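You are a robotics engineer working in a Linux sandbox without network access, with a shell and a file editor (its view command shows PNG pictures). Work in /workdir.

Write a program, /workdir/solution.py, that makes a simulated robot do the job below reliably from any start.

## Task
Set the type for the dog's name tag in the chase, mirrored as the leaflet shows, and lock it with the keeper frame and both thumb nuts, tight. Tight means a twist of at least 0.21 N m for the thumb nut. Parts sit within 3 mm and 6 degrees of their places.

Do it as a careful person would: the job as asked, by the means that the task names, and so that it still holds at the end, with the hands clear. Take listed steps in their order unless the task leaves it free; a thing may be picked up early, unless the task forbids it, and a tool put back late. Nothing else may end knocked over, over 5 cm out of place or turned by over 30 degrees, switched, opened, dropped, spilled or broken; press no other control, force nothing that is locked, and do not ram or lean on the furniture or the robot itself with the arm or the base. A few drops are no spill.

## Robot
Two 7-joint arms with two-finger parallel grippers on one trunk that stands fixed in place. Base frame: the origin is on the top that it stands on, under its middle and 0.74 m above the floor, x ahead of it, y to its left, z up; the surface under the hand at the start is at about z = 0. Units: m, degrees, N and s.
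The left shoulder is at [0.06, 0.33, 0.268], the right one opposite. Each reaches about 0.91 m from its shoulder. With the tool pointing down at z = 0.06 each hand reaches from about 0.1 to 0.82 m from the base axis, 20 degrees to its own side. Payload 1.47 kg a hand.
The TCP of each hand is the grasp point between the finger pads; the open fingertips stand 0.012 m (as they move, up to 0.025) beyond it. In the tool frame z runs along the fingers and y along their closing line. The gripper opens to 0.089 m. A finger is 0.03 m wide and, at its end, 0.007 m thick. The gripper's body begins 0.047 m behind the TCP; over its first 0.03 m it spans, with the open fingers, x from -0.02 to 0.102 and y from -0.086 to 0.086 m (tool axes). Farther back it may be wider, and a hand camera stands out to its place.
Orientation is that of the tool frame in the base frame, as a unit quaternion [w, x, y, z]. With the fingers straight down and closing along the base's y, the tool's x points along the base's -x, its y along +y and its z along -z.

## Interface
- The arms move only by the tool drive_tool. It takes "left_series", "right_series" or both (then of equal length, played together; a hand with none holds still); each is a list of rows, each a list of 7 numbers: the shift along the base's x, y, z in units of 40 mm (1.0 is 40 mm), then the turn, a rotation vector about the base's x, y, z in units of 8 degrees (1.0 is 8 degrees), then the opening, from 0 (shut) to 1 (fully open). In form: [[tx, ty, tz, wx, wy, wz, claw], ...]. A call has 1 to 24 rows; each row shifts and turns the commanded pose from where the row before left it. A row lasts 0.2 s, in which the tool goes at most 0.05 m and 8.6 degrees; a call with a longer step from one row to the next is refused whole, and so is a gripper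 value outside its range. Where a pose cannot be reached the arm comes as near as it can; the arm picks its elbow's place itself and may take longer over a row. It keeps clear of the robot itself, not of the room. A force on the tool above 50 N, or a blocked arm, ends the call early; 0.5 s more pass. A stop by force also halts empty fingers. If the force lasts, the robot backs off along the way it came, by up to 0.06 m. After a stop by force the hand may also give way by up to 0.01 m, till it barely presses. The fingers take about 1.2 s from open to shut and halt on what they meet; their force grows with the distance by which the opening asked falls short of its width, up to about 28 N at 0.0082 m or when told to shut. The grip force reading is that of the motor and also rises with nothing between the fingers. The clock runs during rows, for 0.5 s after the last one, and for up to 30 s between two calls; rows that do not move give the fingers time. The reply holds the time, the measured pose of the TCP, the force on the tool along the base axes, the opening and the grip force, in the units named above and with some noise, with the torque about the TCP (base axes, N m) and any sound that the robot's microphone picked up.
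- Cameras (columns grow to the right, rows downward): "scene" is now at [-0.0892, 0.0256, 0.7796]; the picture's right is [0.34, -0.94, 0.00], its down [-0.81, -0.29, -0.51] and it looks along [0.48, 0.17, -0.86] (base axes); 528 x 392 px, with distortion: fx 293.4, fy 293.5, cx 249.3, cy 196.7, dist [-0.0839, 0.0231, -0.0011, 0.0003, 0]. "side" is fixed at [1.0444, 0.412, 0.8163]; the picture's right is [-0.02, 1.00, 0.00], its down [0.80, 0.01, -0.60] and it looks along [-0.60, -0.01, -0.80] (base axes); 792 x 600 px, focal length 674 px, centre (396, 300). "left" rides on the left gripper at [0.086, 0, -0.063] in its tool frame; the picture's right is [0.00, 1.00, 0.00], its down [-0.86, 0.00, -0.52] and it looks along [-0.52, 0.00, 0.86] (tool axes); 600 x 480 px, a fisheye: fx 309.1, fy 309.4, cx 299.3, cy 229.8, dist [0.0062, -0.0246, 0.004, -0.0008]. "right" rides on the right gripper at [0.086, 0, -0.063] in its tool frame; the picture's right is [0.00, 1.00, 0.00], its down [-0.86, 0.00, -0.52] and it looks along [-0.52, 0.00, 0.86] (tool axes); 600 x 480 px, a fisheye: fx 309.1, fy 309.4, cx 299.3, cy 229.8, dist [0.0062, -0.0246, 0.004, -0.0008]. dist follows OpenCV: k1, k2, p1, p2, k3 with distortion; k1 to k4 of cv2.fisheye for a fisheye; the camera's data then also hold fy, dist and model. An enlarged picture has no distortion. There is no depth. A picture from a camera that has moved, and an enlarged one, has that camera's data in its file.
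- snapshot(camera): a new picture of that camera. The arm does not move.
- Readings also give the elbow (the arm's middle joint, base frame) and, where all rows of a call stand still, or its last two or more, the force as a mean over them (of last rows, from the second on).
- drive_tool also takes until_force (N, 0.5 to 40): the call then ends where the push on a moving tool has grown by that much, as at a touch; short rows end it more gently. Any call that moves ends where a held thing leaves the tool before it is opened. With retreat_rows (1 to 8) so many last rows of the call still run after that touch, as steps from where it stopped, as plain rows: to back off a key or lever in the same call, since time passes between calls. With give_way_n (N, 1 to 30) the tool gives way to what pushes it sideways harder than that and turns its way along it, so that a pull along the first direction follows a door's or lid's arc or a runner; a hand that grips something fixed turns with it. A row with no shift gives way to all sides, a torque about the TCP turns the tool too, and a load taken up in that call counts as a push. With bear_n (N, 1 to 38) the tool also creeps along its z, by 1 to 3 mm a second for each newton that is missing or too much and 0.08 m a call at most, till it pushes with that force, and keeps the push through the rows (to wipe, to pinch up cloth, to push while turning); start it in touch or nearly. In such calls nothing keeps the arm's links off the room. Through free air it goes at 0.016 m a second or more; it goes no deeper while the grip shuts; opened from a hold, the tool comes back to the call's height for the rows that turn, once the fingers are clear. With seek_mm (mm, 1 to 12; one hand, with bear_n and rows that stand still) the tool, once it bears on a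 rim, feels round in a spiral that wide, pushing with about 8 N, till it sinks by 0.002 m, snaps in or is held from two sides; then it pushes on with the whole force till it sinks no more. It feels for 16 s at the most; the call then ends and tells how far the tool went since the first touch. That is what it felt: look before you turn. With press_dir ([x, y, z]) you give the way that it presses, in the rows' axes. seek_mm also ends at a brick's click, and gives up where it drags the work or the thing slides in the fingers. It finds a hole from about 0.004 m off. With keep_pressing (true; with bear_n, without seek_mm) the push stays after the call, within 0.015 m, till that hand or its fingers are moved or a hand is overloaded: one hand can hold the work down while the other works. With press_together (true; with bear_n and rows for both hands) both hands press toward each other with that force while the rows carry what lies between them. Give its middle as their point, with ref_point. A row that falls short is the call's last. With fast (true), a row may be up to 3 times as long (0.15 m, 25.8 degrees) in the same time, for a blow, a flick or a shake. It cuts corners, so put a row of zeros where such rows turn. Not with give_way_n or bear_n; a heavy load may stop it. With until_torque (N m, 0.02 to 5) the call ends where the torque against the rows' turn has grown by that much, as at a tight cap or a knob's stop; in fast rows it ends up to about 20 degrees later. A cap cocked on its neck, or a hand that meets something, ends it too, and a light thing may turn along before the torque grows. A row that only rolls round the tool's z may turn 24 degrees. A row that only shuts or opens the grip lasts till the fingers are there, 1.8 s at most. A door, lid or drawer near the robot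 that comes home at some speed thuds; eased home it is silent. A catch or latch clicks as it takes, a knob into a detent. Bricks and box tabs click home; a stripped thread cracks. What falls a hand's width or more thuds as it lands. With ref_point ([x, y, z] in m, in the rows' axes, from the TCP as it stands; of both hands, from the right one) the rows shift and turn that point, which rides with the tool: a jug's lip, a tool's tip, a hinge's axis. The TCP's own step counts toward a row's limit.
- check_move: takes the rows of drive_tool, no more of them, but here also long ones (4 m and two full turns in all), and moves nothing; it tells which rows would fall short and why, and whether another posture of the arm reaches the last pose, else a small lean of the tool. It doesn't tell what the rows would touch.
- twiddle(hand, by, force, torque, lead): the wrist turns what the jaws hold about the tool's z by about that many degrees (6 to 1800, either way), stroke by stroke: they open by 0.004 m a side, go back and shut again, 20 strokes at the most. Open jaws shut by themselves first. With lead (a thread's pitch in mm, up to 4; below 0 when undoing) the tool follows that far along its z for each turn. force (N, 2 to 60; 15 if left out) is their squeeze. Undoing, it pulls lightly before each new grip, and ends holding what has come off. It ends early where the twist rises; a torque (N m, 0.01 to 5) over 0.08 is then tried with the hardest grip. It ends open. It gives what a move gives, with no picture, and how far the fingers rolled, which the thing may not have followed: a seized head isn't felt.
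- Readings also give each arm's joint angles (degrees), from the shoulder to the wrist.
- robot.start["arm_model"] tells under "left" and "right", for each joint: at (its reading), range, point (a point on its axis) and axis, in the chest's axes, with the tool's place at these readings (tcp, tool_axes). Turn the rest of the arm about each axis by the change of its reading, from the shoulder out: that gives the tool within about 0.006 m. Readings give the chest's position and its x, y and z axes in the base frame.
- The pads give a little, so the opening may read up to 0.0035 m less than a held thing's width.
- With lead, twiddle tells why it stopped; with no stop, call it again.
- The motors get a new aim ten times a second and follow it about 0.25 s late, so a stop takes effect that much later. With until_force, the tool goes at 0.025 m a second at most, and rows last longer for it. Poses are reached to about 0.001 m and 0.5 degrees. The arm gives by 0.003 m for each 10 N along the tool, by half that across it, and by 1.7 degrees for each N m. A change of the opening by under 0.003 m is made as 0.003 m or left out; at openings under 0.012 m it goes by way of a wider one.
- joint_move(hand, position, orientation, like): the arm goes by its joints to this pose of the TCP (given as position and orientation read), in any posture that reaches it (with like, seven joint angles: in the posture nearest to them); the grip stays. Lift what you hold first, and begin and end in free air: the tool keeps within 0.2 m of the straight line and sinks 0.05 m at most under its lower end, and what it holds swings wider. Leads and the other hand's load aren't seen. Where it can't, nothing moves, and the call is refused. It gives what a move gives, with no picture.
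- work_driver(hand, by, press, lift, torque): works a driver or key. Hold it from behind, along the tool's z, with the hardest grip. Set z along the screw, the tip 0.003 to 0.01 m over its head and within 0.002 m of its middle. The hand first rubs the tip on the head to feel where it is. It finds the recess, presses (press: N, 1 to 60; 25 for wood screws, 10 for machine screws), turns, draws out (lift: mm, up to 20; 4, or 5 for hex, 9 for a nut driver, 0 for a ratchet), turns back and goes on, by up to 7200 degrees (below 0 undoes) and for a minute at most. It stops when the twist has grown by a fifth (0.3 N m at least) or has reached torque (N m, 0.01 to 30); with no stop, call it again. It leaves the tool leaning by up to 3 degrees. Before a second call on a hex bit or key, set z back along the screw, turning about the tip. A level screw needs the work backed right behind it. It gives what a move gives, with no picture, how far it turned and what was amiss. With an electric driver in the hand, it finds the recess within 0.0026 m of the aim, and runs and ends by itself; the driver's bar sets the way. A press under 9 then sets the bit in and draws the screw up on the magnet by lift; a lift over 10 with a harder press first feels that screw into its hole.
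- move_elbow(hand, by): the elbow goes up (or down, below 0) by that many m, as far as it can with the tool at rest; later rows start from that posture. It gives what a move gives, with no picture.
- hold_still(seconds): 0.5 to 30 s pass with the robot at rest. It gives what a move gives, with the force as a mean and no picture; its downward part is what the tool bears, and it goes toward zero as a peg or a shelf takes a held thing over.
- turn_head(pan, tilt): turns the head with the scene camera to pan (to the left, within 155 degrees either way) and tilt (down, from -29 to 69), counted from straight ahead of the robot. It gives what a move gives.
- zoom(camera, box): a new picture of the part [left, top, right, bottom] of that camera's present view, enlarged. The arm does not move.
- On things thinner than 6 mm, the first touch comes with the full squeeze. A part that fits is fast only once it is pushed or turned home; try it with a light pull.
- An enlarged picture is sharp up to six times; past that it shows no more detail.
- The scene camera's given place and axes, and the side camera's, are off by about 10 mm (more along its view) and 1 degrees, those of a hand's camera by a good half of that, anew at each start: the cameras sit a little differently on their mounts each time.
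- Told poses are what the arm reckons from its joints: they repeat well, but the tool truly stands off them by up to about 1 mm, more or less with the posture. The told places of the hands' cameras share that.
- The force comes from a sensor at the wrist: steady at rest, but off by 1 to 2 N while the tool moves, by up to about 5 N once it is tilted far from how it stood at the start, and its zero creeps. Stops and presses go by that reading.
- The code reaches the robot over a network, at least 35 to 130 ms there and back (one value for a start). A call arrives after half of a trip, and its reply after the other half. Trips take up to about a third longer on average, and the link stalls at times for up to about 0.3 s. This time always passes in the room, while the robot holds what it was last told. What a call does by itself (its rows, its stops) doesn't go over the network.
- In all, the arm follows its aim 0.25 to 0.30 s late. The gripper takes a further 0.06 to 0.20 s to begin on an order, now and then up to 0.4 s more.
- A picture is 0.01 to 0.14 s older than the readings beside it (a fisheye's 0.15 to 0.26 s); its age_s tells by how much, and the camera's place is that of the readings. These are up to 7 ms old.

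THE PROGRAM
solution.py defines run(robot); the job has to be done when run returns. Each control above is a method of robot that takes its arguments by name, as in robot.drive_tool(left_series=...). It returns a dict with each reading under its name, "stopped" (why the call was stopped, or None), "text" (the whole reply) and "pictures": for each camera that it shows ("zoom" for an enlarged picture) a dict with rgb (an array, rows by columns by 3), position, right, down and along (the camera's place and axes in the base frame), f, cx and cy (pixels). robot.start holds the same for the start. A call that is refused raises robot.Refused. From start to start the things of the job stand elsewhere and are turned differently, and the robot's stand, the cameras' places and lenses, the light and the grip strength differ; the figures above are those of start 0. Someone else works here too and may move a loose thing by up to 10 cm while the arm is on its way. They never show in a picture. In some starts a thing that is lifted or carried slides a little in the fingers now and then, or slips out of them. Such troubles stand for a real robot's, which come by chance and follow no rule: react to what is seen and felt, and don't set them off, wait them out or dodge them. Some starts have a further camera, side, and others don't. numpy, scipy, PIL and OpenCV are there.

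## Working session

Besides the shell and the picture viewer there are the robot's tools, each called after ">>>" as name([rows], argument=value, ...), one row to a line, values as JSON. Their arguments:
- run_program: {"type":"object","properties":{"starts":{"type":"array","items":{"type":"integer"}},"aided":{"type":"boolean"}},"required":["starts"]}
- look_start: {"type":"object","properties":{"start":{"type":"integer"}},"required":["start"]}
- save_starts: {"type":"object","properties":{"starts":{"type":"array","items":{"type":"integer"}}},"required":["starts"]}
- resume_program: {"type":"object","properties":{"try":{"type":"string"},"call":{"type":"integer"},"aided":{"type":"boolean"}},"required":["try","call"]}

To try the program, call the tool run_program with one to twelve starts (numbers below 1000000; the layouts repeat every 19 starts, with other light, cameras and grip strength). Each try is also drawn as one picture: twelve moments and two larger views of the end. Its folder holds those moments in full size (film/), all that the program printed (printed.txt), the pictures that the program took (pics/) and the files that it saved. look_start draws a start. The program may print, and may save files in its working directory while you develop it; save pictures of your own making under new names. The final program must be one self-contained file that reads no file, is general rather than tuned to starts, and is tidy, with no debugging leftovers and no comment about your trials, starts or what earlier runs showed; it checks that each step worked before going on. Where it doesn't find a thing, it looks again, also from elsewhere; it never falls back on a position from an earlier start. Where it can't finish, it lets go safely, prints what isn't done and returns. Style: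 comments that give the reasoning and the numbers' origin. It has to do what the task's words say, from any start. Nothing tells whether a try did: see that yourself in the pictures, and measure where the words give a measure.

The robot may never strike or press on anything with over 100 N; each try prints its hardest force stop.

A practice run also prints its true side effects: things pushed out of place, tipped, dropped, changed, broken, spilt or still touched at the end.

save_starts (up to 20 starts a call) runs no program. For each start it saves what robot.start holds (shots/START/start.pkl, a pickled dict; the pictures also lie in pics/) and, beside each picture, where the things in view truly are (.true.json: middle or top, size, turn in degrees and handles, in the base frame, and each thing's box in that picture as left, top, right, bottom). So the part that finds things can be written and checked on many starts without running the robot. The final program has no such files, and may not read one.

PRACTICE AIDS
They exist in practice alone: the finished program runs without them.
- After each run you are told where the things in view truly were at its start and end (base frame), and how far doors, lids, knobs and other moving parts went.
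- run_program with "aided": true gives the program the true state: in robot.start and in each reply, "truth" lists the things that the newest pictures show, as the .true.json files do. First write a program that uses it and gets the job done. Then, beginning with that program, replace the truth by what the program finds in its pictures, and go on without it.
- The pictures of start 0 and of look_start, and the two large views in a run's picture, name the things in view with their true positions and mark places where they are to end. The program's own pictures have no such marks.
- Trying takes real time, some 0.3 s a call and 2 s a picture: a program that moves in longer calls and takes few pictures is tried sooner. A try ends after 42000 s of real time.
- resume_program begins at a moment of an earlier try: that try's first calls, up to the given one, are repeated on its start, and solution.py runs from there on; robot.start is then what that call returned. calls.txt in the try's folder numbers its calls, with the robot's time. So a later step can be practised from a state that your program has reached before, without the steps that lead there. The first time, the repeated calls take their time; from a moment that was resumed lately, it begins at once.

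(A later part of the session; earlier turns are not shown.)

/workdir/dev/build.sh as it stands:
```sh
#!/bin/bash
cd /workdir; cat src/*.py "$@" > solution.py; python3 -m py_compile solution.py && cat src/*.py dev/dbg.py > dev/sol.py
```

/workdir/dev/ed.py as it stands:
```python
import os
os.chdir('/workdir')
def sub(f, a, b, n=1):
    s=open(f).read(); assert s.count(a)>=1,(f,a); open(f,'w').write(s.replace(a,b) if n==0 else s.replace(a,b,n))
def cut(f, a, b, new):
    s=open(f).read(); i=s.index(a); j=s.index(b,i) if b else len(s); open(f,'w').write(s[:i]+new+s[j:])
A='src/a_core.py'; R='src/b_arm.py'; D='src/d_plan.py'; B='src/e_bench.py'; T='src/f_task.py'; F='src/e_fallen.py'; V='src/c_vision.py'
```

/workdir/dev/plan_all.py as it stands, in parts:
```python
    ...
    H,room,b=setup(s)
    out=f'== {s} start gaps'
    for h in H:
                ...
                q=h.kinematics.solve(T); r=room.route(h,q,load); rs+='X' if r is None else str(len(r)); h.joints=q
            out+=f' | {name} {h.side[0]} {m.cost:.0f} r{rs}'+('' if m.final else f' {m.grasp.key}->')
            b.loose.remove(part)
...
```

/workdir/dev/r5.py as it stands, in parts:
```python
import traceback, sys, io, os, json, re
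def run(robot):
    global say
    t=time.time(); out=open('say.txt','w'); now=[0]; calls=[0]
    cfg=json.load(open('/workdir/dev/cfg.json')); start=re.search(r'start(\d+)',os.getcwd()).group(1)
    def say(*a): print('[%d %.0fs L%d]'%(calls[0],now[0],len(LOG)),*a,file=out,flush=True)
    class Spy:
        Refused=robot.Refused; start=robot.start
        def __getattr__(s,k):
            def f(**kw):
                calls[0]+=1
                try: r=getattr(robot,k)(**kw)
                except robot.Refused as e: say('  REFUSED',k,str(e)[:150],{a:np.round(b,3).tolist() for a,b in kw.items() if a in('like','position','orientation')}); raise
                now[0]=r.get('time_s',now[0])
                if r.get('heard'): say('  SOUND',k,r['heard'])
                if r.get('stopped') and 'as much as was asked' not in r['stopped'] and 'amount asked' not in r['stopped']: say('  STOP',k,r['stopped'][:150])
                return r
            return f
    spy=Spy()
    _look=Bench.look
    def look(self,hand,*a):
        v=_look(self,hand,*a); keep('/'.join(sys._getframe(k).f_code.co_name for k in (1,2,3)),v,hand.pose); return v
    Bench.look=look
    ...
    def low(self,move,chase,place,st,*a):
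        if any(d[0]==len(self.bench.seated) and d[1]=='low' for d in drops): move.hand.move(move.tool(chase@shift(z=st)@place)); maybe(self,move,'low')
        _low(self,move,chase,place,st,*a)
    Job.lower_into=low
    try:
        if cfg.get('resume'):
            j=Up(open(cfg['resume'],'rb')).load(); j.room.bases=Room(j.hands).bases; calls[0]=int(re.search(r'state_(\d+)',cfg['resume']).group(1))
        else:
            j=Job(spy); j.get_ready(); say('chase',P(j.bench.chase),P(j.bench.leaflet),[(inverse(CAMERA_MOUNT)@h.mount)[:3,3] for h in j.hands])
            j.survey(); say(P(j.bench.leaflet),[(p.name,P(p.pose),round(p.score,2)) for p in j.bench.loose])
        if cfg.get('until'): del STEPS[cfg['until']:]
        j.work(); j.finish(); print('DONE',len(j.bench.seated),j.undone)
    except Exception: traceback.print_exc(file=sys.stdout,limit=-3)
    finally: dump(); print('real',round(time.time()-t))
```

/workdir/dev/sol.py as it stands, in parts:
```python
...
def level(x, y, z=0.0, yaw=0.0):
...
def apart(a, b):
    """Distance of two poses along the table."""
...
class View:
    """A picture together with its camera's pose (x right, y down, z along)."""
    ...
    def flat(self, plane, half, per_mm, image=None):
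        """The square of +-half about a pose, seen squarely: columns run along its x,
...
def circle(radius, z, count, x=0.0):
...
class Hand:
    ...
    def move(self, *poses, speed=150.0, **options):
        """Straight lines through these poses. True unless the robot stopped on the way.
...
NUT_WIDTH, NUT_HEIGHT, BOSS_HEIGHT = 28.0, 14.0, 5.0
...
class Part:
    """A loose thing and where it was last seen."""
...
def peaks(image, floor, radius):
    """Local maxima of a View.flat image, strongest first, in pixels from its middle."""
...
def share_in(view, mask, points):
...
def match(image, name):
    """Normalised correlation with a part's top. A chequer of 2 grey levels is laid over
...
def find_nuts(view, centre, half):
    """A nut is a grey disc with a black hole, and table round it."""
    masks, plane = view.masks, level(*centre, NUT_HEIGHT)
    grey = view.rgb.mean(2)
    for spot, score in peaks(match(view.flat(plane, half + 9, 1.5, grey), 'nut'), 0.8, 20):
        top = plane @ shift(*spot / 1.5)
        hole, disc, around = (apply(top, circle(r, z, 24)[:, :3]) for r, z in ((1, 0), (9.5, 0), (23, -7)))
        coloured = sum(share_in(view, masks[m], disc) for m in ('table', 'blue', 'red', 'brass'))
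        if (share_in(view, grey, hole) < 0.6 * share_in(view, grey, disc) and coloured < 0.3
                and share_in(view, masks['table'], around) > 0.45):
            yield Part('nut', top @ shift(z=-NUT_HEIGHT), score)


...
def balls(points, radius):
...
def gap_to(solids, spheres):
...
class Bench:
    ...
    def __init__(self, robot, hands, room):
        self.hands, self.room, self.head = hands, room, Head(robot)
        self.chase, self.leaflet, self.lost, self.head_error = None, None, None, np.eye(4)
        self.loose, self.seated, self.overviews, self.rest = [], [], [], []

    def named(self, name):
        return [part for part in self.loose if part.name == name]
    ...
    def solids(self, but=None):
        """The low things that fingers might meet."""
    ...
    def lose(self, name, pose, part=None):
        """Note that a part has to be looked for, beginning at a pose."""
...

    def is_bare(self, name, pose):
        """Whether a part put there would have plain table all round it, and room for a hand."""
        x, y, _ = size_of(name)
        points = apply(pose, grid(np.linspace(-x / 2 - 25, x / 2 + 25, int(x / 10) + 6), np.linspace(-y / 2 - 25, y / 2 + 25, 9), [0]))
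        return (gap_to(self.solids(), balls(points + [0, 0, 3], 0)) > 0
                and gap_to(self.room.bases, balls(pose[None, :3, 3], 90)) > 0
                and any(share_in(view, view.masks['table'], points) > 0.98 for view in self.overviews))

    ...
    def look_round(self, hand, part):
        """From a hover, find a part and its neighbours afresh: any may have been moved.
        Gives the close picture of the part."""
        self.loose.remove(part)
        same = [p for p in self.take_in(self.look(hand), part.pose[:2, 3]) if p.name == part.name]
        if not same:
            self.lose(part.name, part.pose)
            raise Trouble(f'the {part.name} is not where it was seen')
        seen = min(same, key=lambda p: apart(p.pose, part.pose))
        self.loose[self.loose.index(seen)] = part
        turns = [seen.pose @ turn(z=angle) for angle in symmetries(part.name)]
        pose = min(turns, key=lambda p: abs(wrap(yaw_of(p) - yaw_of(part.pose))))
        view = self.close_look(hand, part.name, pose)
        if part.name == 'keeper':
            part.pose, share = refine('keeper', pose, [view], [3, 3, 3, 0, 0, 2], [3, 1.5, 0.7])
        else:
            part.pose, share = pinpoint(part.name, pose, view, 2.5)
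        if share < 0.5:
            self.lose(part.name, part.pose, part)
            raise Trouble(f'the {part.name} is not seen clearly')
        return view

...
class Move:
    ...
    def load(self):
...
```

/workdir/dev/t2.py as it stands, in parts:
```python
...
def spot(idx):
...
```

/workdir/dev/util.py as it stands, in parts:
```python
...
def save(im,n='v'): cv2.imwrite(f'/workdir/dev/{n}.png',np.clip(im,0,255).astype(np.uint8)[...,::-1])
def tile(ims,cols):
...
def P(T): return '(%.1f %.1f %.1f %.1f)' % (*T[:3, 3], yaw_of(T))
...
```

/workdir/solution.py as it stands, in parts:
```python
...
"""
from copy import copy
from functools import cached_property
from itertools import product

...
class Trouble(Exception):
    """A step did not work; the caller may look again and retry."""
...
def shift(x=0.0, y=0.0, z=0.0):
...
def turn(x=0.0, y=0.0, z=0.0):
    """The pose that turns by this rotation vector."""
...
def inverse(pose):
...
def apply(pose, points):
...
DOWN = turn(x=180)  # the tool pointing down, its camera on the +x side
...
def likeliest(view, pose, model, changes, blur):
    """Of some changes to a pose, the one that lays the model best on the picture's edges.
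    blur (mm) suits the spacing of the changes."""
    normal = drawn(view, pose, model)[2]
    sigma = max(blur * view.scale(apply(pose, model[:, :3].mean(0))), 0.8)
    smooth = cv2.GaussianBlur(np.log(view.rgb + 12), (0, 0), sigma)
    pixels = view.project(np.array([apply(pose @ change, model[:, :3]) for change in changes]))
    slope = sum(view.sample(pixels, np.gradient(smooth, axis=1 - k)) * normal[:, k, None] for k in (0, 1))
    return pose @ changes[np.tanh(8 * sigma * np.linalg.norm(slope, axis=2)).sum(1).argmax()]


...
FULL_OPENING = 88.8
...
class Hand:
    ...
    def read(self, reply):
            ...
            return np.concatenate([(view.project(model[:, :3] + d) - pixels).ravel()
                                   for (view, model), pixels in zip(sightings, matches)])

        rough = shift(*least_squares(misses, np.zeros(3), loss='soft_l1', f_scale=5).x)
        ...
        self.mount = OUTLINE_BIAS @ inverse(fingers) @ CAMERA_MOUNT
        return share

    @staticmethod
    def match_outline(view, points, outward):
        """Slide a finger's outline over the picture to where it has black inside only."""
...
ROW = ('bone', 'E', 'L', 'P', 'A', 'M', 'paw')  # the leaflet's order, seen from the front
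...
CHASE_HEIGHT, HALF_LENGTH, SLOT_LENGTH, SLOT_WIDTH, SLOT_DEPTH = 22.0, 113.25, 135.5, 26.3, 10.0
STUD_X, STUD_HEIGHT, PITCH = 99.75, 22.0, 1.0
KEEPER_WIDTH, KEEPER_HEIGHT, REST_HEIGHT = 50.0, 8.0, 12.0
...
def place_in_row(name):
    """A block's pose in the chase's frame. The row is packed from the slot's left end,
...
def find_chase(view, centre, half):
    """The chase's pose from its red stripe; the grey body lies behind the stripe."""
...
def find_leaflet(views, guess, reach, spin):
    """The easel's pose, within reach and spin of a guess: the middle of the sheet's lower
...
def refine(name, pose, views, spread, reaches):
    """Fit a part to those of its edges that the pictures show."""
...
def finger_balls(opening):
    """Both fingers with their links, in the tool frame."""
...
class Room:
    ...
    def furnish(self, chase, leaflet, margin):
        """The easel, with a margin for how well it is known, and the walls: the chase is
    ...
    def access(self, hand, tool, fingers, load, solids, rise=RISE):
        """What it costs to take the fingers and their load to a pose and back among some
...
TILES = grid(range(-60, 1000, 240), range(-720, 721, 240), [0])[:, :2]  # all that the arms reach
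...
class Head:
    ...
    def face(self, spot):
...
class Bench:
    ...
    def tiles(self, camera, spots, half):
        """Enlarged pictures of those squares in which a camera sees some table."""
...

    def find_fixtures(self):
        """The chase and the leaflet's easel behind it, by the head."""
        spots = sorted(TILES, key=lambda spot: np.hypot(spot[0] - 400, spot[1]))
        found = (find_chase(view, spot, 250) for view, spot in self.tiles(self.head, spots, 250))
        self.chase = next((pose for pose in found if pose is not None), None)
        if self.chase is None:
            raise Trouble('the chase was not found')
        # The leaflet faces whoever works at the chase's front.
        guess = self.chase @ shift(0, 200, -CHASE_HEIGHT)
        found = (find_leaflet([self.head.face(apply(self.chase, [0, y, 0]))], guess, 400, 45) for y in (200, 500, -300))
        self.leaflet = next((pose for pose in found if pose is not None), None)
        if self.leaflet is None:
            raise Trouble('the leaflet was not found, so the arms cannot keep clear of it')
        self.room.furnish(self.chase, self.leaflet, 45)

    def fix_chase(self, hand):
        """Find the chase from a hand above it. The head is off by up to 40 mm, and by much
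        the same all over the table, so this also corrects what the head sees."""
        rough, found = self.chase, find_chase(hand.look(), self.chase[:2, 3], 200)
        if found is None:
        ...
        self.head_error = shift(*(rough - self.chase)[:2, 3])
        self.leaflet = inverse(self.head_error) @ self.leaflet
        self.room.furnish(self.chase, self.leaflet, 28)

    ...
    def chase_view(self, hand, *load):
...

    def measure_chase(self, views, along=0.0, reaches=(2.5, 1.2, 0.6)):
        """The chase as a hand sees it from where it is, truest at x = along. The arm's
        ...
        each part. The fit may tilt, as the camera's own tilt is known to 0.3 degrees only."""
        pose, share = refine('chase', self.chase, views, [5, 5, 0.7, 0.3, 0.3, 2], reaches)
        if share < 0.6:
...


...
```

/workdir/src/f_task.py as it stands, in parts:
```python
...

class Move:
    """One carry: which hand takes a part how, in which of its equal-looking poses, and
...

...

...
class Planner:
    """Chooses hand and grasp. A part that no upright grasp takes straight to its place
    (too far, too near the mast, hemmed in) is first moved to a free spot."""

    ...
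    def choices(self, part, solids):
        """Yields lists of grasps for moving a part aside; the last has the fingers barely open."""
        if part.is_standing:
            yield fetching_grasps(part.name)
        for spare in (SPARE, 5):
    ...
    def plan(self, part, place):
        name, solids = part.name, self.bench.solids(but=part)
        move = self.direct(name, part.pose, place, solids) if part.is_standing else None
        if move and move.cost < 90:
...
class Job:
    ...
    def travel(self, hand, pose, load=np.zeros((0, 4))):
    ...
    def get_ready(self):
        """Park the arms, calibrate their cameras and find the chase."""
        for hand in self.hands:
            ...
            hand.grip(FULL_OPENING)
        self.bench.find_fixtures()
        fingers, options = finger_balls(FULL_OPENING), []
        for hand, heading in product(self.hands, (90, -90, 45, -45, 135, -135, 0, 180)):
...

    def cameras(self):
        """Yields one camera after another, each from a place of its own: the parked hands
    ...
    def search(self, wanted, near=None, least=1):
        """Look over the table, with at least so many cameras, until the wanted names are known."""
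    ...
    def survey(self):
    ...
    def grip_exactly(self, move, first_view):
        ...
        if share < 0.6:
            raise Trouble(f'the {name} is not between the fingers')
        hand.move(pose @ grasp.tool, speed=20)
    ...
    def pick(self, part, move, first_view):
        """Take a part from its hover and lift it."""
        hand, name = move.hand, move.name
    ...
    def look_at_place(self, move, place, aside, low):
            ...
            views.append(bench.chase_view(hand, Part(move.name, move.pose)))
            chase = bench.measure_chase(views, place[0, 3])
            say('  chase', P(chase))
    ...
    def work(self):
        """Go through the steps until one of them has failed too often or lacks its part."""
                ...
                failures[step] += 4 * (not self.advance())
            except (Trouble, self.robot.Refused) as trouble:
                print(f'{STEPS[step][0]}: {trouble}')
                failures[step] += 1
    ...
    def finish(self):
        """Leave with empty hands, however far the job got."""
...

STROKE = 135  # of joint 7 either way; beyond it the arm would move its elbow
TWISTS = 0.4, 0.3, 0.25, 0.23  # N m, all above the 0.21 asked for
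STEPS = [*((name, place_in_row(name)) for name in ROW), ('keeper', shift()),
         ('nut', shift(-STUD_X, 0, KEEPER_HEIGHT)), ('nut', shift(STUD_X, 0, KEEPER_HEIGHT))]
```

```bash
cd /workdir/dev; sed -i "s/f' {m.grasp.key}->'/'->'/" plan_all.py; (timeout 560 python3 plan_all.py 0 1 2 3 4 5 6 7 8 > o1.txt 2>&1 &  timeout 560 python3 plan_all.py 9 10 11 12 13 14 15 16 17 18 > o2.txt 2>&1; wait); cat o1.txt o2.txt | sed 's/start gaps//' | cut -c1-420
```

```text
== 0  [347. 444.] [132. 144.] | bone l 42 r11 | E l 38 r11 | L l 39 r11 | P l 38 r11 | A l 38 r11 | M l 16 r11-> | M r 37 rp121 | paw l 37 rp111 | keeper l 34 r11 | nut l 31 r11 | nut r 16 rp112-> | nut r 31 r11 10s
== 1  [83. 97.] [359. 420.] | bone l 16 r12-> | bone l 29 r11 | E l 42 r22-> | E l 38 r11 | L l 16 r12-> | L l 39 r11 | P l 66 r22 | A l 38 r11 | M l 50 r22-> | M l 37 r11 | paw l 37 r11 | keeper r 8 rp112-> | keeper l 34 rp111 | nut l 31 r11 | nut l 31 r11 24s
== 2  [354. 461.] [173. 144.] | bone l 29 r11 | E l 16 r11-> | E r 38 rp121 | L l 66 rp111 | P l 53 r11 | A l 38 r11 | M l 37 r11 | paw l 37 r11 | keeper l 54 r11 | nut l 31 r11 | nut r 21 rp112-> | nut r 31 r21 10s
== 3  [388. 463.] [118. 141.] | bone l 29 r11 | E l 38 r11 | L l 39 r11 | P l 38 r11 | A l 38 r11 | M l 37 r11 | paw l 37 r11 | keeper l 34 r11 | nut l 31 r11 | nut r 38 rp111-> | nut r 31 r21 9s
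== 4  [117.   3.] [416. 232.] | bone l 29 r11 | E l 38 r11 | L l 39 r11 | P l 38 r11 | A l 38 r11 | M l 37 r11 | paw l 37 r11 | keeper l 36 r11-> | keeper l 34 r11 | nut l 31 r11 | nut r 31 rp111 2s
== 5  [63. 94.] [372. 410.] | bone l 16 r12-> | bone l 29 r11 | E l 30 r12-> | E l 38 r11 | L l 44 r11 | P r 38 rp121 | A l 55 rp111 | M l 37 r11 | paw r 45 rp122 | keeper r 8 r11-> | keeper l 34 rp111 | nut l 31 r11 | nut r 31 rp111 12s
== 6  [ 74. 131.] [243. 424.] | bone r 53 r11 | E r 38 r11 | L l 39 rp111 | P l 8 r22-> | P l 38 r11 | A l 38 r11 | M l 37 r11 | paw l 37 r11 | keeper r 34 rp111 | nut l 31 rp111 | nut r 31 rp111 4s
== 7  [415. 465.] [191. 149.] | bone l 29 r11 | E l 38 r11 | L l 39 r11 | P l 38 r11 | A l 38 r11 | M l 43 r11 | paw l 37 r11 | keeper r 35 rp111 | nut l 31 rp111 | nut l 31 r11 2s
== 8  [137. 131.] [389. 461.] | bone l 29 r11 | E l 45 r11 | L l 39 r11 | P r 38 rp111 | A l 38 rp111 | M r 37 rp111 | paw r 60 r11 | keeper r 35 r11 | nut l 31 rp111 | nut r 31 rp111 2s
== 9  [401. 466.] [114. 143.] | bone l 29 r11 | E l 38 r11 | L r 39 rp111 | P l 16 rp111-> | P l 38 r11 | A l 38 r11 | M l 37 r11 | paw l 37 r11 | keeper l 36 r11 | nut l 31 r11 | nut r 31 rp111 3s
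== 10  [ 80. 131.] [284. 466.] | bone r 23 r11-> | bone l 29 rp111 | E r 38 rp111 | L r 39 r11 | P r 38 r11 | A l 38 rp111 | M r 44 rp111 | paw r 37 r11 | keeper r 34 r11 | nut l 31 rp111 | nut l 31 r11 5s
== 11  [ 81. 131.] [410. 469.] | bone l 29 r11 | E l 39 r11 | L l 18 r11-> | L l 39 r11 | P l 38 r11 | A r 38 rp121 | M l 37 rp111 | paw r 45 rp121 | keeper r 34 r11 | nut l 31 rp111 | nut r 31 rp111 4s
== 12  [131. 131.] [343. 440.] | bone l 29 r11 | E l 16 r11-> | E l 38 r11 | L l 39 r11 | P l 38 r11 | A l 38 r11 | M l 37 r11 | paw r 37 rp111 | keeper r 34 r11 | nut l 31 rp111 | nut r 31 rp111 4s
== 13  [135. 131.] [341. 461.] | bone l 29 r11 | E l 10 r11-> | E l 38 r11 | L l 39 r11 | P l 43 r11 | A l 38 r11 | M r 37 rp111 | paw l 37 rp111 | keeper r 34 rp111 | nut l 31 rp111 | nut r 31 rp111 4s
== 14  [106.   7.] [452.  98.] | bone r 41 r11 | E l 38 rp111 | L l 21 r11-> | L r 39 rp111 | P l 38 rp111 | A r 38 rp111 | M r 37 r11 | paw r 37 r11 | keeper l 29 rp111-> | keeper r 34 rp111 | nut l 31 rp111 | nut r 34 rp111-> | nut r 37 r11 9s
== 15  [136. 131.] [284. 446.] | bone r 29 r11 | E r 62 r11 | L l 39 rp111 | P l 38 r11 | A l 53 r11 | M l 37 r11 | paw l 16 r12-> | paw l 37 r11 | keeper r 34 rp111 | nut l 31 rp111 | nut r 31 rp111 4s
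== 16  [ 83. 100.] [320. 420.] | bone r 18 r12-> | bone l 29 rp111 | E l 63 r22 | L l 39 r11 | P l 20 r22-> | P l 38 r11 | A l 38 r11 | M l 37 r11 | paw l 37 r11 | keeper r 8 rp111-> | keeper l 34 rp111 | nut l 31 r11 | nut l 31 r11 14s
== 17  [ 88. 131.] [399. 468.] | bone r 56 r11 | E r 38 r11 | L l 39 rp111 | P l 38 r11 | A l 38 r11 | M r 50 rp111 | paw l 27 rp111-> | paw l 37 r11 | keeper r 34 rp111 | nut l 31 rp111 | nut r 31 rp111 3s
== 18  [111. 131.] [365. 469.] | bone l 29 r11 | E l 38 r11 | L r 39 rp111 | P l 23 rp112-> | P l 38 r11 | A r 38 rp111 | M r 37 r11 | paw r 37 r11 | keeper r 34 r11 | nut r 31 r11 | nut r 31 r11 3s
```

```bash
cd /workdir/dev; cat > e1.py <<'E'
from ed import *
sub(A,"""    blur (mm) suits the spacing of the changes.\"\"\"
""","""    blur (mm) suits the spacing of the changes.\"\"\"
    if len(model) == 0:
        return pose
""")
cut(B,"    def find_fixtures","    def fix_chase",'''    def find_fixtures(self):
        """The chase and the leaflet's easel behind it, by the head or else by a parked hand."""
        spots = sorted(TILES, key=lambda spot: np.hypot(spot[0] - 400, spot[1]))
        found = (find_chase(view, spot, 250)
                 for camera in (self.head, *self.hands) for view, spot in self.tiles(camera, spots, 250))
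        self.chase = next((pose for pose in found if pose is not None), None)
        if self.chase is None:
            raise Trouble('the chase was not found')
        # The leaflet faces whoever works at the chase's front.
        views = chain((self.head.face(apply(self.chase, [0, y, 0])) for y in (200, 500, -300)),
                      (hand.look() for hand in self.hands))
        found = (find_leaflet([view], self.chase @ shift(0, 200, -CHASE_HEIGHT), 400, 45) for view in views)
        self.leaflet = next((pose for pose in found if pose is not None), None)
        if self.leaflet is None:
            raise Trouble('the leaflet was not found, so the arms cannot keep clear of it')
        self.room.furnish(self.chase, self.leaflet, 45)

''')
cut(B,"        rough, found = self.chase, find_chase","        self.leaflet = inverse(self.head_error)",'''        found = find_chase(hand.look(), self.chase[:2, 3], 200)
        if found is None:
            raise Trouble('the hand does not see the chase')
        found = self.measure_chase(found, [self.chase_view(hand)], reaches=(6, 4, 2, 1, 0.6))
        self.head_error, self.chase = shift(*(self.chase - found)[:2, 3]), found
''')
sub(B,"    def measure_chase(self, views, along=0.0","    @staticmethod\n    def measure_chase(guess, views, along=0.0")
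sub(B,"refine('chase', self.chase, views","refine('chase', guess, views")
sub(T,"bench.measure_chase(views, place[0, 3])","bench.measure_chase(bench.chase, views, place[0, 3])")
sub(A,"from itertools import product","from itertools import chain, product")
cut(T,"        self.bench.find_fixtures()\n        fingers","    def cameras",'''
    def locate_chase(self):
        """Find the chase roughly, then exactly from the handiest pose over it that shows it well."""
        self.bench.find_fixtures()
        fingers, options = finger_balls(FULL_OPENING), []
        for hand, heading in product(self.hands, (90, -90, 45, -45, 135, -135, 0, 180)):
            tool = self.bench.chase @ turn(z=heading) @ shift(-20, 0, 130) @ DOWN
            options.append((self.room.access(hand, tool, fingers, fingers, []) + heading % 90, hand, tool))
        for cost, hand, tool in sorted(options, key=lambda option: option[0]):
            with suppress(Trouble, self.robot.Refused):
                if cost < np.inf:
                    self.travel(hand, tool)
                    return self.bench.fix_chase(hand)
        raise Trouble('no hand gets a clear look at the chase')

''')
sub(T,"Park the arms, calibrate their cameras and find the chase.","Park the arms and calibrate their cameras.")
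sub(A,"from copy import copy","from contextlib import suppress\nfrom copy import copy")
sub(T,"""            except (Trouble, self.robot.Refused) as trouble:
                print(f'{STEPS[step][0]}: {trouble}')""","""            except (Trouble, self.robot.Refused, ValueError) as trouble:  # the last from a fit with too few edges
                print(f'{STEPS[step][0]}: {trouble}')""")
cut(T,"STROKE = 135",None,'''def run(robot):
    job = Job(robot)
    try:
        job.get_ready()
        job.locate_chase()
        job.survey()
        job.work()
    except (Trouble, robot.Refused) as trouble:
        print(f'stopped: {trouble}')
    finally:
        job.finish()
    undone = [f'the {name} is not in its place' for name, _ in STEPS[len(job.bench.seated):]] + job.undone
    print('Not done: ' + '; '.join(undone) if undone else 'Done: the type is set and locked, and both nuts are tight.')
''')
sub(T,"class Move:",'''STEPS = [*((name, place_in_row(name)) for name in ROW), ('keeper', shift()),
         ('nut', shift(-STUD_X, 0, KEEPER_HEIGHT)), ('nut', shift(STUD_X, 0, KEEPER_HEIGHT))]
STROKE = 135  # of joint 7 either way; beyond it the arm would move its elbow
TWISTS = 0.4, 0.3, 0.25, 0.23  # N m, all above the 0.21 asked for


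class Move:''')
sub(T,"the job\n\nSTEPS","the job\n\nSTEPS")
sub('dev/r5.py',"j.get_ready(); say","j.get_ready(); j.locate_chase(); say")
E
python3 e1.py; cat > final.py <<'E'
import glob,re,subprocess
s=''.join(open(f).read() for f in sorted(glob.glob('/workdir/src/*.py')))
s=re.sub(r'(?m)^ *say\(.*\n','',s); assert 'say(' not in s and not re.search(r'\bP\(',s)
open('/workdir/solution.py','w').write(s); compile(s,'solution.py','exec')
print(len(s.splitlines()),'lines; longest',max(map(len,s.splitlines())))
print(subprocess.run('python3 -m pyflakes /workdir/solution.py',shell=True,capture_output=True,text=True))
E
./build.sh; python3 final.py; echo '{}' > cfg.json
```

```text
2171 lines; longest 135
CompletedProcess(args='python3 -m pyflakes /workdir/solution.py', returncode=1, stdout='', stderr='
python3.13: No module named pyflakes\n')
```

>>> run_program(starts=[40,41])

```text
start 40: the program ran to its end; ended at 1244 s after 800 calls; force stops 0; side effects: none; picture: runs/041_start40/film.png
truly, at the start (base frame, m): paw block middle [0.608, 0.45, 0.018], turned 44.0 degrees; letter m block middle [0.469, 0.378, 0.018], turned 20.0 degrees; letter a block middle [0.522, 0.549, 0.018], turned 103.0 degrees; letter p block middle [0.365, 0.155, 0.018], turned 59.0 degrees; letter l block middle [0.603, 0.275, 0.018], turned -110.0 degrees; letter e block middle [0.268, 0.402, 0.018], turned -133.0 degrees; bone block middle [0.292, 0.079, 0.018], turned 5.0 degrees; keeper frame middle [0.15, -0.037, 0.016], turned -126.0 degrees; thumb nut middle [0.422, 0.198, 0.007], turned 115.0 degrees; thumb nut middle [0.167, 0.29, 0.007], turned 58.0 degrees; leaflet middle [0.589, -0.005, 0.133], turned -124.0 degrees; frame rest middle [0.15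, -0.037, 0.006], turned -126.0 degrees; letter t block middle [0.646, 0.396, 0.018], turned -133.0 degrees
truly, at the end (base frame, m): paw block middle [0.322, 0.206, 0.03], turned -135.0 degrees; letter m block middle [0.338, 0.223, 0.03], turned -135.0 degrees; letter a block middle [0.353, 0.237, 0.03], turned -135.0 degrees; letter p block middle [0.366, 0.249, 0.03], turned -135.0 degrees; letter l block middle [0.376, 0.261, 0.03], turned -135.0 degrees; letter e block middle [0.387, 0.271, 0.03], turned -135.0 degrees; bone block middle [0.401, 0.285, 0.03], turned -135.0 degrees; keeper frame middle [0.362, 0.247, 0.026], turned -135.0 degrees; thumb nut middle [0.432, 0.316, 0.037], turned 114.0 degrees; thumb nut middle [0.292, 0.176, 0.037], turned -82.0 degrees
M: stopped in row 7 (left hand): the held thing left the tool; the commanded pose is now the measured one
M: the M did not come up with the fingers
nut: the nut is not where it was seen
nut: the nut is not where it was seen
nut: the nut is not where it was seen
nut: the nut is not where it was seen
nut: the nut is not where it was seen
Done: the type is set and locked, and both nuts are tight.

start 41: the program ran to its end; ended at 1529 s after 868 calls; force stops 0; side effects: none; picture: runs/041_start41/film.png
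truly, at the start (base frame, m): paw block middle [0.453, 0.1, 0.018], turned -123.0 degrees; letter m block middle [0.511, 0.527, 0.018], turned 106.0 degrees; letter a block middle [0.346, 0.352, 0.018], turned -105.0 degrees; letter p block middle [0.434, 0.191, 0.018], turned 139.0 degrees; letter l block middle [0.74, 0.354, 0.018], turned 35.0 degrees; letter e block middle [0.486, 0.453, 0.018], turned 141.0 degrees; bone block middle [0.561, 0.325, 0.018], turned 9.0 degrees; keeper frame middle [0.286, 0.075, 0.016], turned -147.0 degrees; thumb nut middle [0.334, -0.09, 0.007], turned 101.0 degrees; thumb nut middle [0.074, -0.046, 0.007], turned -141.0 degrees; leaflet middle [0.629, 0.022, 0.133], turned -136.0 degrees; frame rest middle [0.286, 0.075, 0.006], turned -147.0 degrees; letter t block middle [0.646, 0.396, 0.018], turned -133.0 degrees
truly, at the end (base frame, m): paw block middle [0.323, 0.207, 0.03], turned -135.0 degrees; letter m block middle [0.338, 0.223, 0.03], turned -135.0 degrees; letter a block middle [0.353, 0.237, 0.03], turned -135.0 degrees; letter p block middle [0.366, 0.249, 0.03], turned -135.0 degrees; letter l block middle [0.376, 0.26, 0.03], turned -135.0 degrees; letter e block middle [0.387, 0.271, 0.03], turned -135.0 degrees; bone block middle [0.401, 0.285, 0.03], turned -135.0 degrees; keeper frame middle [0.362, 0.246, 0.026], turned 45.0 degrees; thumb nut middle [0.432, 0.316, 0.037], turned 21.0 degrees; thumb nut middle [0.074, -0.046, 0.007], turned -141.0 degrees
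nut: the nut is not where it was seen
nut: the nut is not where it was seen
nut: the nut is not where it was seen
nut: the nut is not where it was seen
nut: the nut is not where it was seen
nut: the nut is not where it was seen
nut: the nut is not where it was seen
nut: the nut is not where it was seen
Not done: the nut is not in its place
```

```bash
cd /workdir; ls runs/041_start41/pics | grep png | tail -75 | tr '\n' ' '; tail -50 runs/041_start41/calls.txt | tr '\n' ';'
```

```text
719_left.png 720_zoom.png 727_right.png 732_left.png 735_left.png 738_left.png 741_left.png 742_zoom.png 745_left.png 746_zoom.png 750_left.png 751_zoom.png 755_left.png 758_left.png 761_left.png 763_left.png 764_zoom.png 767_left.png 770_left.png 773_left.png 776_left.png 777_zoom.png 780_left.png 781_zoom.png 785_left.png 786_zoom.png 793_right.png 798_left.png 801_left.png 804_left.png 807_left.png 808_zoom.png 811_left.png 812_zoom.png 816_left.png 817_zoom.png 821_left.png 824_left.png 827_left.png 829_left.png 830_zoom.png 833_left.png 836_left.png 839_left.png 842_left.png 843_zoom.png 846_left.png 847_zoom.png 851_left.png 852_zoom.png 859_right.png 864_left.png 867_left.png 870_left.png 873_left.png 874_zoom.png 877_left.png 878_zoom.png 882_left.png 883_zoom.png 887_left.png 890_left.png 893_left.png 895_left.png 896_zoom.png 899_left.png 902_left.png 905_left.png 908_left.png 909_zoom.png 912_left.png 913_zoom.png 917_left.png 918_zoom.png 925_right.png 819 1399.5 s zoom;820 1402.5 s joint_move;821 1405.4 s joint_move;822 1406.4 s drive_tool;823 1406.5 s snapshot;824 1406.5 s zoom;825 1437.0 s joint_move;826 1438.0 s drive_tool;827 1438.1 s snapshot;828 1442.2 s joint_move;829 1443.2 s drive_tool;830 1443.3 s snapshot;831 1446.9 s joint_move;832 1447.9 s drive_tool;833 1448.0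 s snapshot;834 1453.1 s joint_move;835 1453.1 s snapshot;836 1453.2 s zoom;837 1456.1 s joint_move;838 1457.1 s drive_tool;839 1457.1 s snapshot;840 1461.6 s joint_move;841 1462.6 s drive_tool;842 1462.7 s snapshot;843 1467.6 s joint_move;844 1468.5 s drive_tool;845 1468.6 s snapshot;846 1473.8 s joint_move;847 1474.8 s drive_tool;848 1474.8 s snapshot;849 1474.9 s zoom;850 1476.3 s joint_move;851 1477.3 s drive_tool;852 1477.3 s snapshot;853 1477.4 s zoom;854 1478.9 s joint_move;855 1483.9 s joint_move;856 1484.9 s drive_tool;857 1484.9 s snapshot;858 1485.0 s zoom;859 1516.8 s joint_move;860 1519.1 s joint_move;861 1520.9 s joint_move;862 1522.7 s joint_move;863 1523.7 s drive_tool;864 1523.7 s snapshot;865 1525.6 s joint_move;866 1527.4 s joint_move;867 1528.2 s joint_move;868 1529.0 s joint_move;
```

```bash
cd /workdir; cat > dev/pics.py <<'E'
from util import *
run=sys.argv[1]; ims=[]
for n in sys.argv[2:]:
    f=glob.glob(f'/workdir/runs/{run}/pics/{int(n):03d}_*.png')[0]; im=cv2.imread(f)[...,::-1].astype(np.float32)
    ims.append(cv2.resize(im,(500,int(500*im.shape[0]/im.shape[1]))))
save(tile(ims,3))
E
cd dev; python3 pics.py 041_start41 925 899 902 908 909 918; cat ../runs/041_start41/pics/925_right.json
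```

```text
{"position": [0.219, -0.0985, 0.098], "right": [-0.3385, -0.941, -0.0012], "down": [-0.4105, 0.1466, 0.9], "along": [-0.8468, 0.3051, -0.4358], "f": 309.1, "cx": 299.3, "cy": 229.8, "fy": 309.4, "dist": [0.0062, -0.0246, 0.004, -0.0008], "model": "fisheye", "age_s": 0.176}
```

View /workdir/dev/v.png

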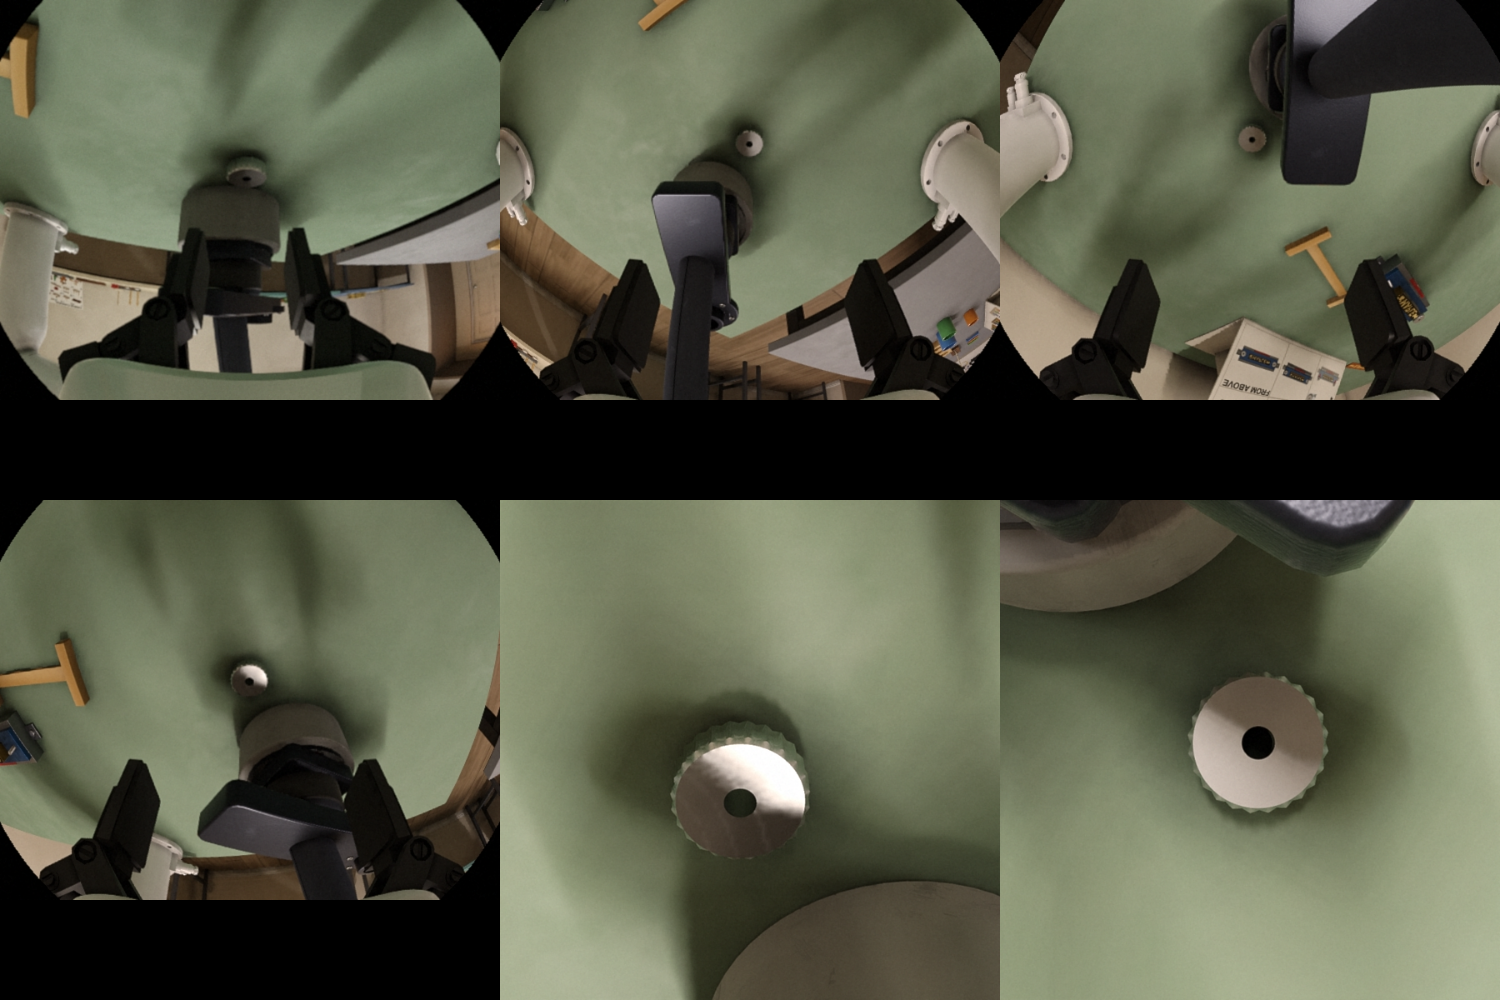

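```bash
cd /workdir; python3 - <<'E'
import glob,json,os,numpy as np
for f in sorted(glob.glob('runs/041_start40/pics/*.json'),key=lambda f:int(os.path.basename(f).split('_')[0])):
    n=int(os.path.basename(f).split('_')[0])
    if n>520 and 'zoom' not in f and 'true' not in f:
        d=json.load(open(f)); print(os.path.basename(f)[:-5],(np.array(d['position'])*1000).round().astype(int).tolist(),end='; ')
E
```

```text
523_right [423, 309, 209]; 528_left [507, 199, 153]; 604_right [290, 246, 113]; 615_left [261, 454, 202]; 618_left [72, 126, 202]; 622_left [322, 292, 135]; 626_left [243, 429, 134]; 630_left [165, 135, 134]; 637_right [295, 260, 112]; 647_left [261, 454, 202]; 650_left [72, 125, 202]; 653_left [322, 291, 134]; 657_left [243, 428, 134]; 661_left [164, 134, 134]; 668_right [292, 253, 113]; 678_left [262, 453, 202]; 681_left [72, 126, 202]; 684_left [322, 292, 134]; 688_left [242, 428, 134]; 692_left [164, 134, 134]; 699_right [295, 260, 112]; 709_left [261, 454, 203]; 712_left [72, 126, 203]; 715_left [321, 292, 134]; 719_left [243, 428, 134]; 723_left [164, 134, 134]; 730_right [290, 243, 113]; 740_left [261, 454, 202]; 743_left [72, 125, 202]; 746_left [322, 292, 134]; 750_left [243, 428, 134]; 754_left [164, 134, 134]; 761_right [297, 272, 113]; 780_right [224, 262, 152]; 
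```

```bash
cd /workdir/dev; python3 pics.py 041_start40 604 637 761 762 622 780
```

```text
(no output)
```

View /workdir/dev/v.png

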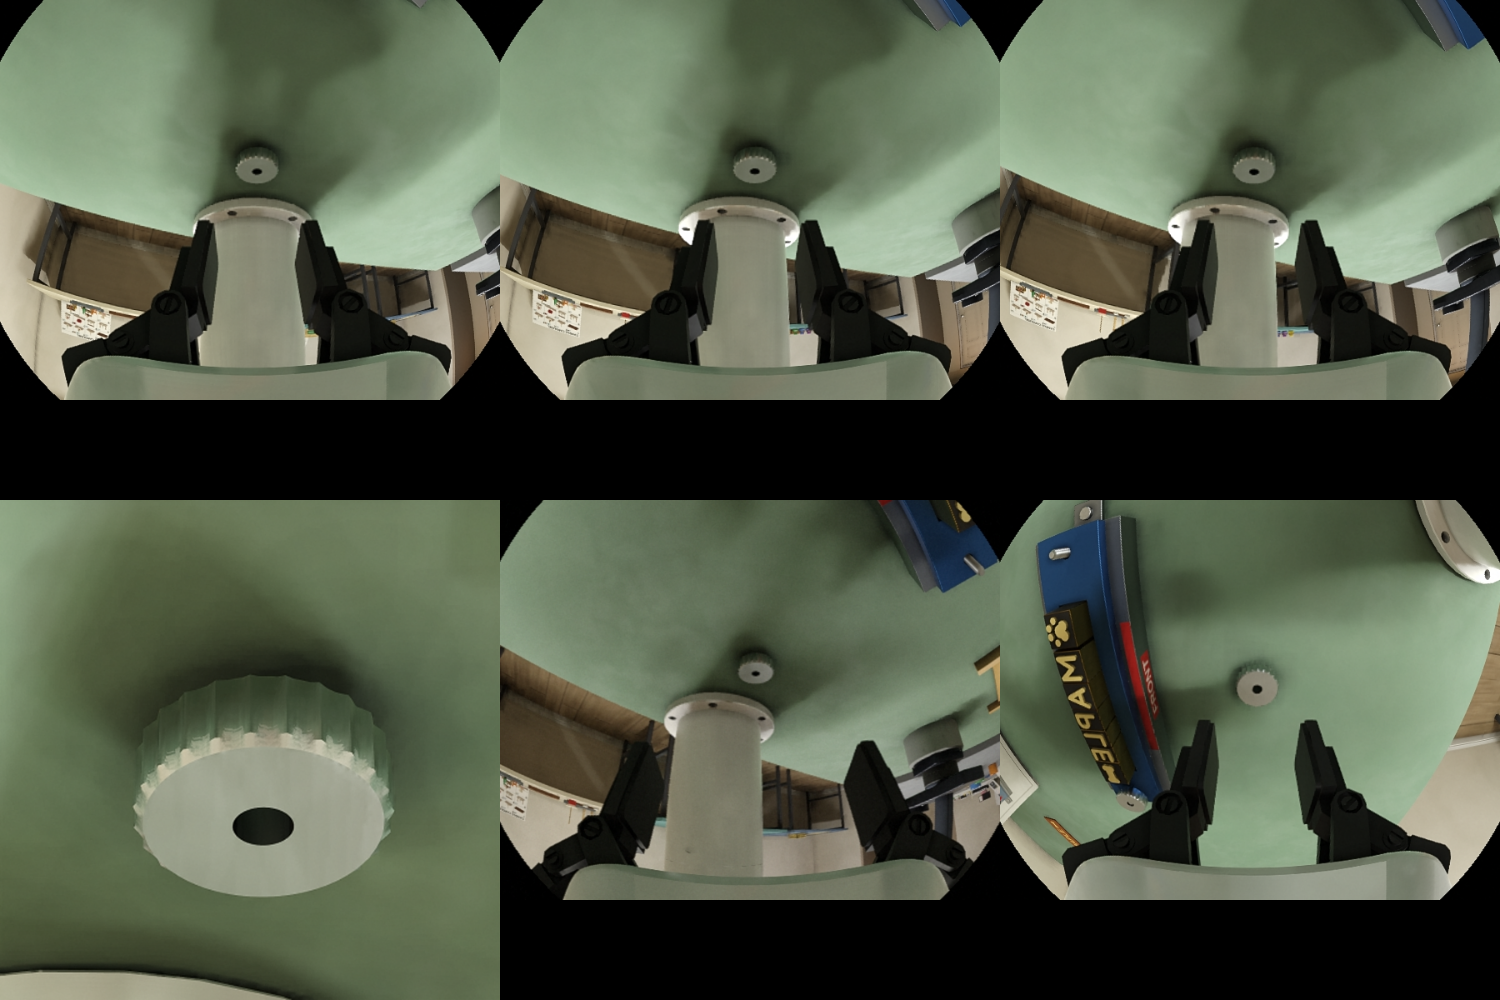

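```bash
cd /workdir/dev; cat >> util.py <<'E'
def pic(run,n):
    f=glob.glob(f'/workdir/runs/{run}/pics/{int(n):03d}_*.png')[0]; d=json.load(open(f[:-4]+'.json')); d['rgb']=cv2.imread(f)[...,::-1]; return View(d)
E
cat > t5.py <<'E'
from util import *
def probe(view,centre,half=140):
    masks, plane = view.masks, level(*centre, NUT_HEIGHT); grey=view.rgb.mean(2)
    for spot, score in list(peaks(match(view.flat(plane, half + 9, 1.5, grey), 'nut'), 0.55, 20))[:4]:
        top = plane @ shift(*spot / 1.5)
        hole, disc, around = (apply(top, circle(r, z, 24)[:, :3]) for r, z in ((1, 0), (9.5, 0), (23, -7)))
        print('   ',P(top),round(score,2),'hole',round(share_in(view, grey, hole)/share_in(view, grey, disc),2),'col',[round(share_in(view, masks[m], disc),2) for m in ('table', 'blue', 'red', 'brass')],'around',round(share_in(view, masks['table'], around),2))
for run,ns,c in (('041_start40',(604,637,761),(167,290)),('041_start41',(925,859),(74,-46))):
    for n in ns: print(n); probe(pic(run,n),c)
E
python3 t5.py
```

```text
604
    (171.7 284.0 14.0 0.0) 0.96 hole 0.02 col [0.84, 0.0, 0.0, 0.0] around 1.0
    (128.3 319.3 14.0 0.0) 0.84 hole 0.27 col [0.0, 0.0, 0.0, 0.0] around 0.42
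    (103.0 276.0 14.0 0.0) 0.83 hole 0.39 col [0.0, 0.0, 0.0, 0.0] around 0.47
637
    (173.0 285.3 14.0 0.0) 0.94 hole 0.01 col [0.49, 0.0, 0.0, 0.0] around 1.0
    (104.3 277.3 14.0 0.0) 0.85 hole 0.2 col [0.0, 0.0, 0.0, 0.0] around 0.46
    (129.7 320.7 14.0 0.0) 0.77 hole 0.26 col [0.0, 0.0, 0.0, 0.0] around 0.44
    (105.7 364.0 14.0 0.0) 0.56 hole 0.37 col [0.25, 0.0, 0.0, 0.0] around 0.64
761
    (173.0 285.3 14.0 0.0) 0.97 hole 0.01 col [0.0, 0.0, 0.0, 0.0] around 1.0
    (105.0 278.0 14.0 0.0) 0.87 hole 0.25 col [0.0, 0.0, 0.0, 0.0] around 0.46
    (129.7 321.3 14.0 0.0) 0.81 hole 0.24 col [0.0, 0.0, 0.0, 0.0] around 0.48
    (105.7 364.0 14.0 0.0) 0.79 hole 0.27 col [0.19, 0.0, 0.0, 0.0] around 0.58
925
    (74.7 -44.0 14.0 0.0) 0.56 hole 0.04 col [0.0, 0.0, 0.0, 0.0] around 0.83
    (72.0 -29.3 14.0 0.0) 0.56 hole 0.42 col [0.37, 0.0, 0.0, 0.0] around 0.63
859
    (72.0 -29.3 14.0 0.0) 0.59 hole 0.48 col [0.37, 0.0, 0.0, 0.0] around 0.6
    (74.7 -44.0 14.0 0.0) 0.55 hole 0.05 col [0.0, 0.0, 0.0, 0.0] around 0.81
```

```bash
cd /workdir/dev; cat > e1.py <<'E'
from ed import *
cut(V,"""        coloured = sum(share_in(view, masks[m], disc)""","""            yield Part('nut', top""","""        darkness = share_in(view, grey, hole) / share_in(view, grey, disc)
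        colours = ('blue', 'red', 'brass') if darkness < 0.15 else ('blue', 'red', 'brass', 'table')
        if (darkness < 0.6 and sum(share_in(view, masks[colour], disc) for colour in colours) < 0.3
                and share_in(view, masks['table'], around) > 0.45):
""")
sub(V,'''"""A nut is a grey disc with a black hole, and table round it."""''','''"""A nut is a grey disc with a dark hole, and table round it. Being polished, it may
    take on the table's green; then its hole has to be quite black."""''')
sub(B,"""        self.loose, self.seated, self.overviews, self.rest = [], [], [], []
""","""        self.loose, self.seated, self.overviews, self.rest = [], [], [], []
        self.dim = []  # where a standing part could not be made out from above it
""")
sub(B,"""    def is_bare(self""",'''    def is_plain(self, part):
        """Whether a part stands upright where its hover can be expected to show it."""
        return part.is_standing and all(apart(part.pose, pose) > 25 for pose in self.dim)

    def miss(self, name, pose, part=None):
        """Note that a part was not made out at a pose, and give the trouble to raise."""
        self.lose(name, pose, part)
        self.dim.append(pose)
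        return Trouble(f'the {name} is not seen clearly where it was')

    def is_bare(self''')
sub(B,"""        return (gap_to(self.solids(), balls(points + [0, 0, 3], 0)) > 0
""","""        return (gap_to(self.solids(), balls(points + [0, 0, 3], 0)) > 0 and self.is_plain(Part(name, pose))
""")
sub(B,"""            self.lose(part.name, part.pose)
            raise Trouble(f'the {part.name} is not where it was seen')
""","""            raise self.miss(part.name, part.pose)
""")
sub(B,"""            self.lose(part.name, part.pose, part)
            raise Trouble(f'the {part.name} is not seen clearly')
""","""            raise self.miss(part.name, part.pose, part)
""")
sub(T,"""            raise Trouble(f'the {name} is not between the fingers')""","""            raise self.bench.miss(name, move.source)""")
sub(T,"solids) if part.is_standing else None","solids) if self.bench.is_plain(part) else None")
sub(T,"""                if part.is_standing:
                    view, looked_with""","""                if self.bench.is_plain(part):
                    view, looked_with""")
sub(T,"""        if part.is_standing:
            self.grip_exactly""","""        if first_view is not None:
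            self.grip_exactly""")
sub(T,'''"""Take a part from its hover and lift it."""''','''"""Take a part from its hover and lift it. Without a view from there, it is taken
        where it was located, which is good enough for moving it to a better spot."""''')
sub(T,"(too far, too near the mast, hemmed in) is first","(too far, too near the mast, hemmed in, hard to see) is first")
E
python3 e1.py; ./build.sh; grep -n "def line_up" -A22 ../src/f_task.py
```

```text
323:    def line_up(self, part, place):
324-        """Hover over a part in the grasp that suits where it really is."""
325-        view, looked_with = None, None
326-        for _ in range(6):
327-            move = self.planner.plan(part, place)
328-            hand, way = move.hand, approach(move.source @ move.grasp.tool, pick_rise(part.name))
329-            if hand is not looked_with or not is_near(hand.pose, way[0], 25, 15):
330-                hand.grip(move.grasp.opening)
331-                try:
332-                    self.travel(hand, way[0])
333-                except self.robot.Refused:
334-                    self.planner.barred.append((hand, way[-1]))
335-                    continue
336-                if self.bench.is_plain(part):
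337-                    view, looked_with = self.bench.look_round(hand, part), hand
338-                    continue
339-            if hand.can_move(*way):
340-                return move, view
341-            self.planner.barred.append((hand, way[-1]))
342-        raise Trouble(f'no grasp of the {part.name} holds up to a closer look')
343-
344-    def grip_exactly(self, move, first_view):
345-        """Centre the fingers on a standing part and shut them."""
```

```bash
cd /workdir; dev/build.sh dev/dbg.py dev/r5.py; cat dev/cfg.json
```

```text
{}
```

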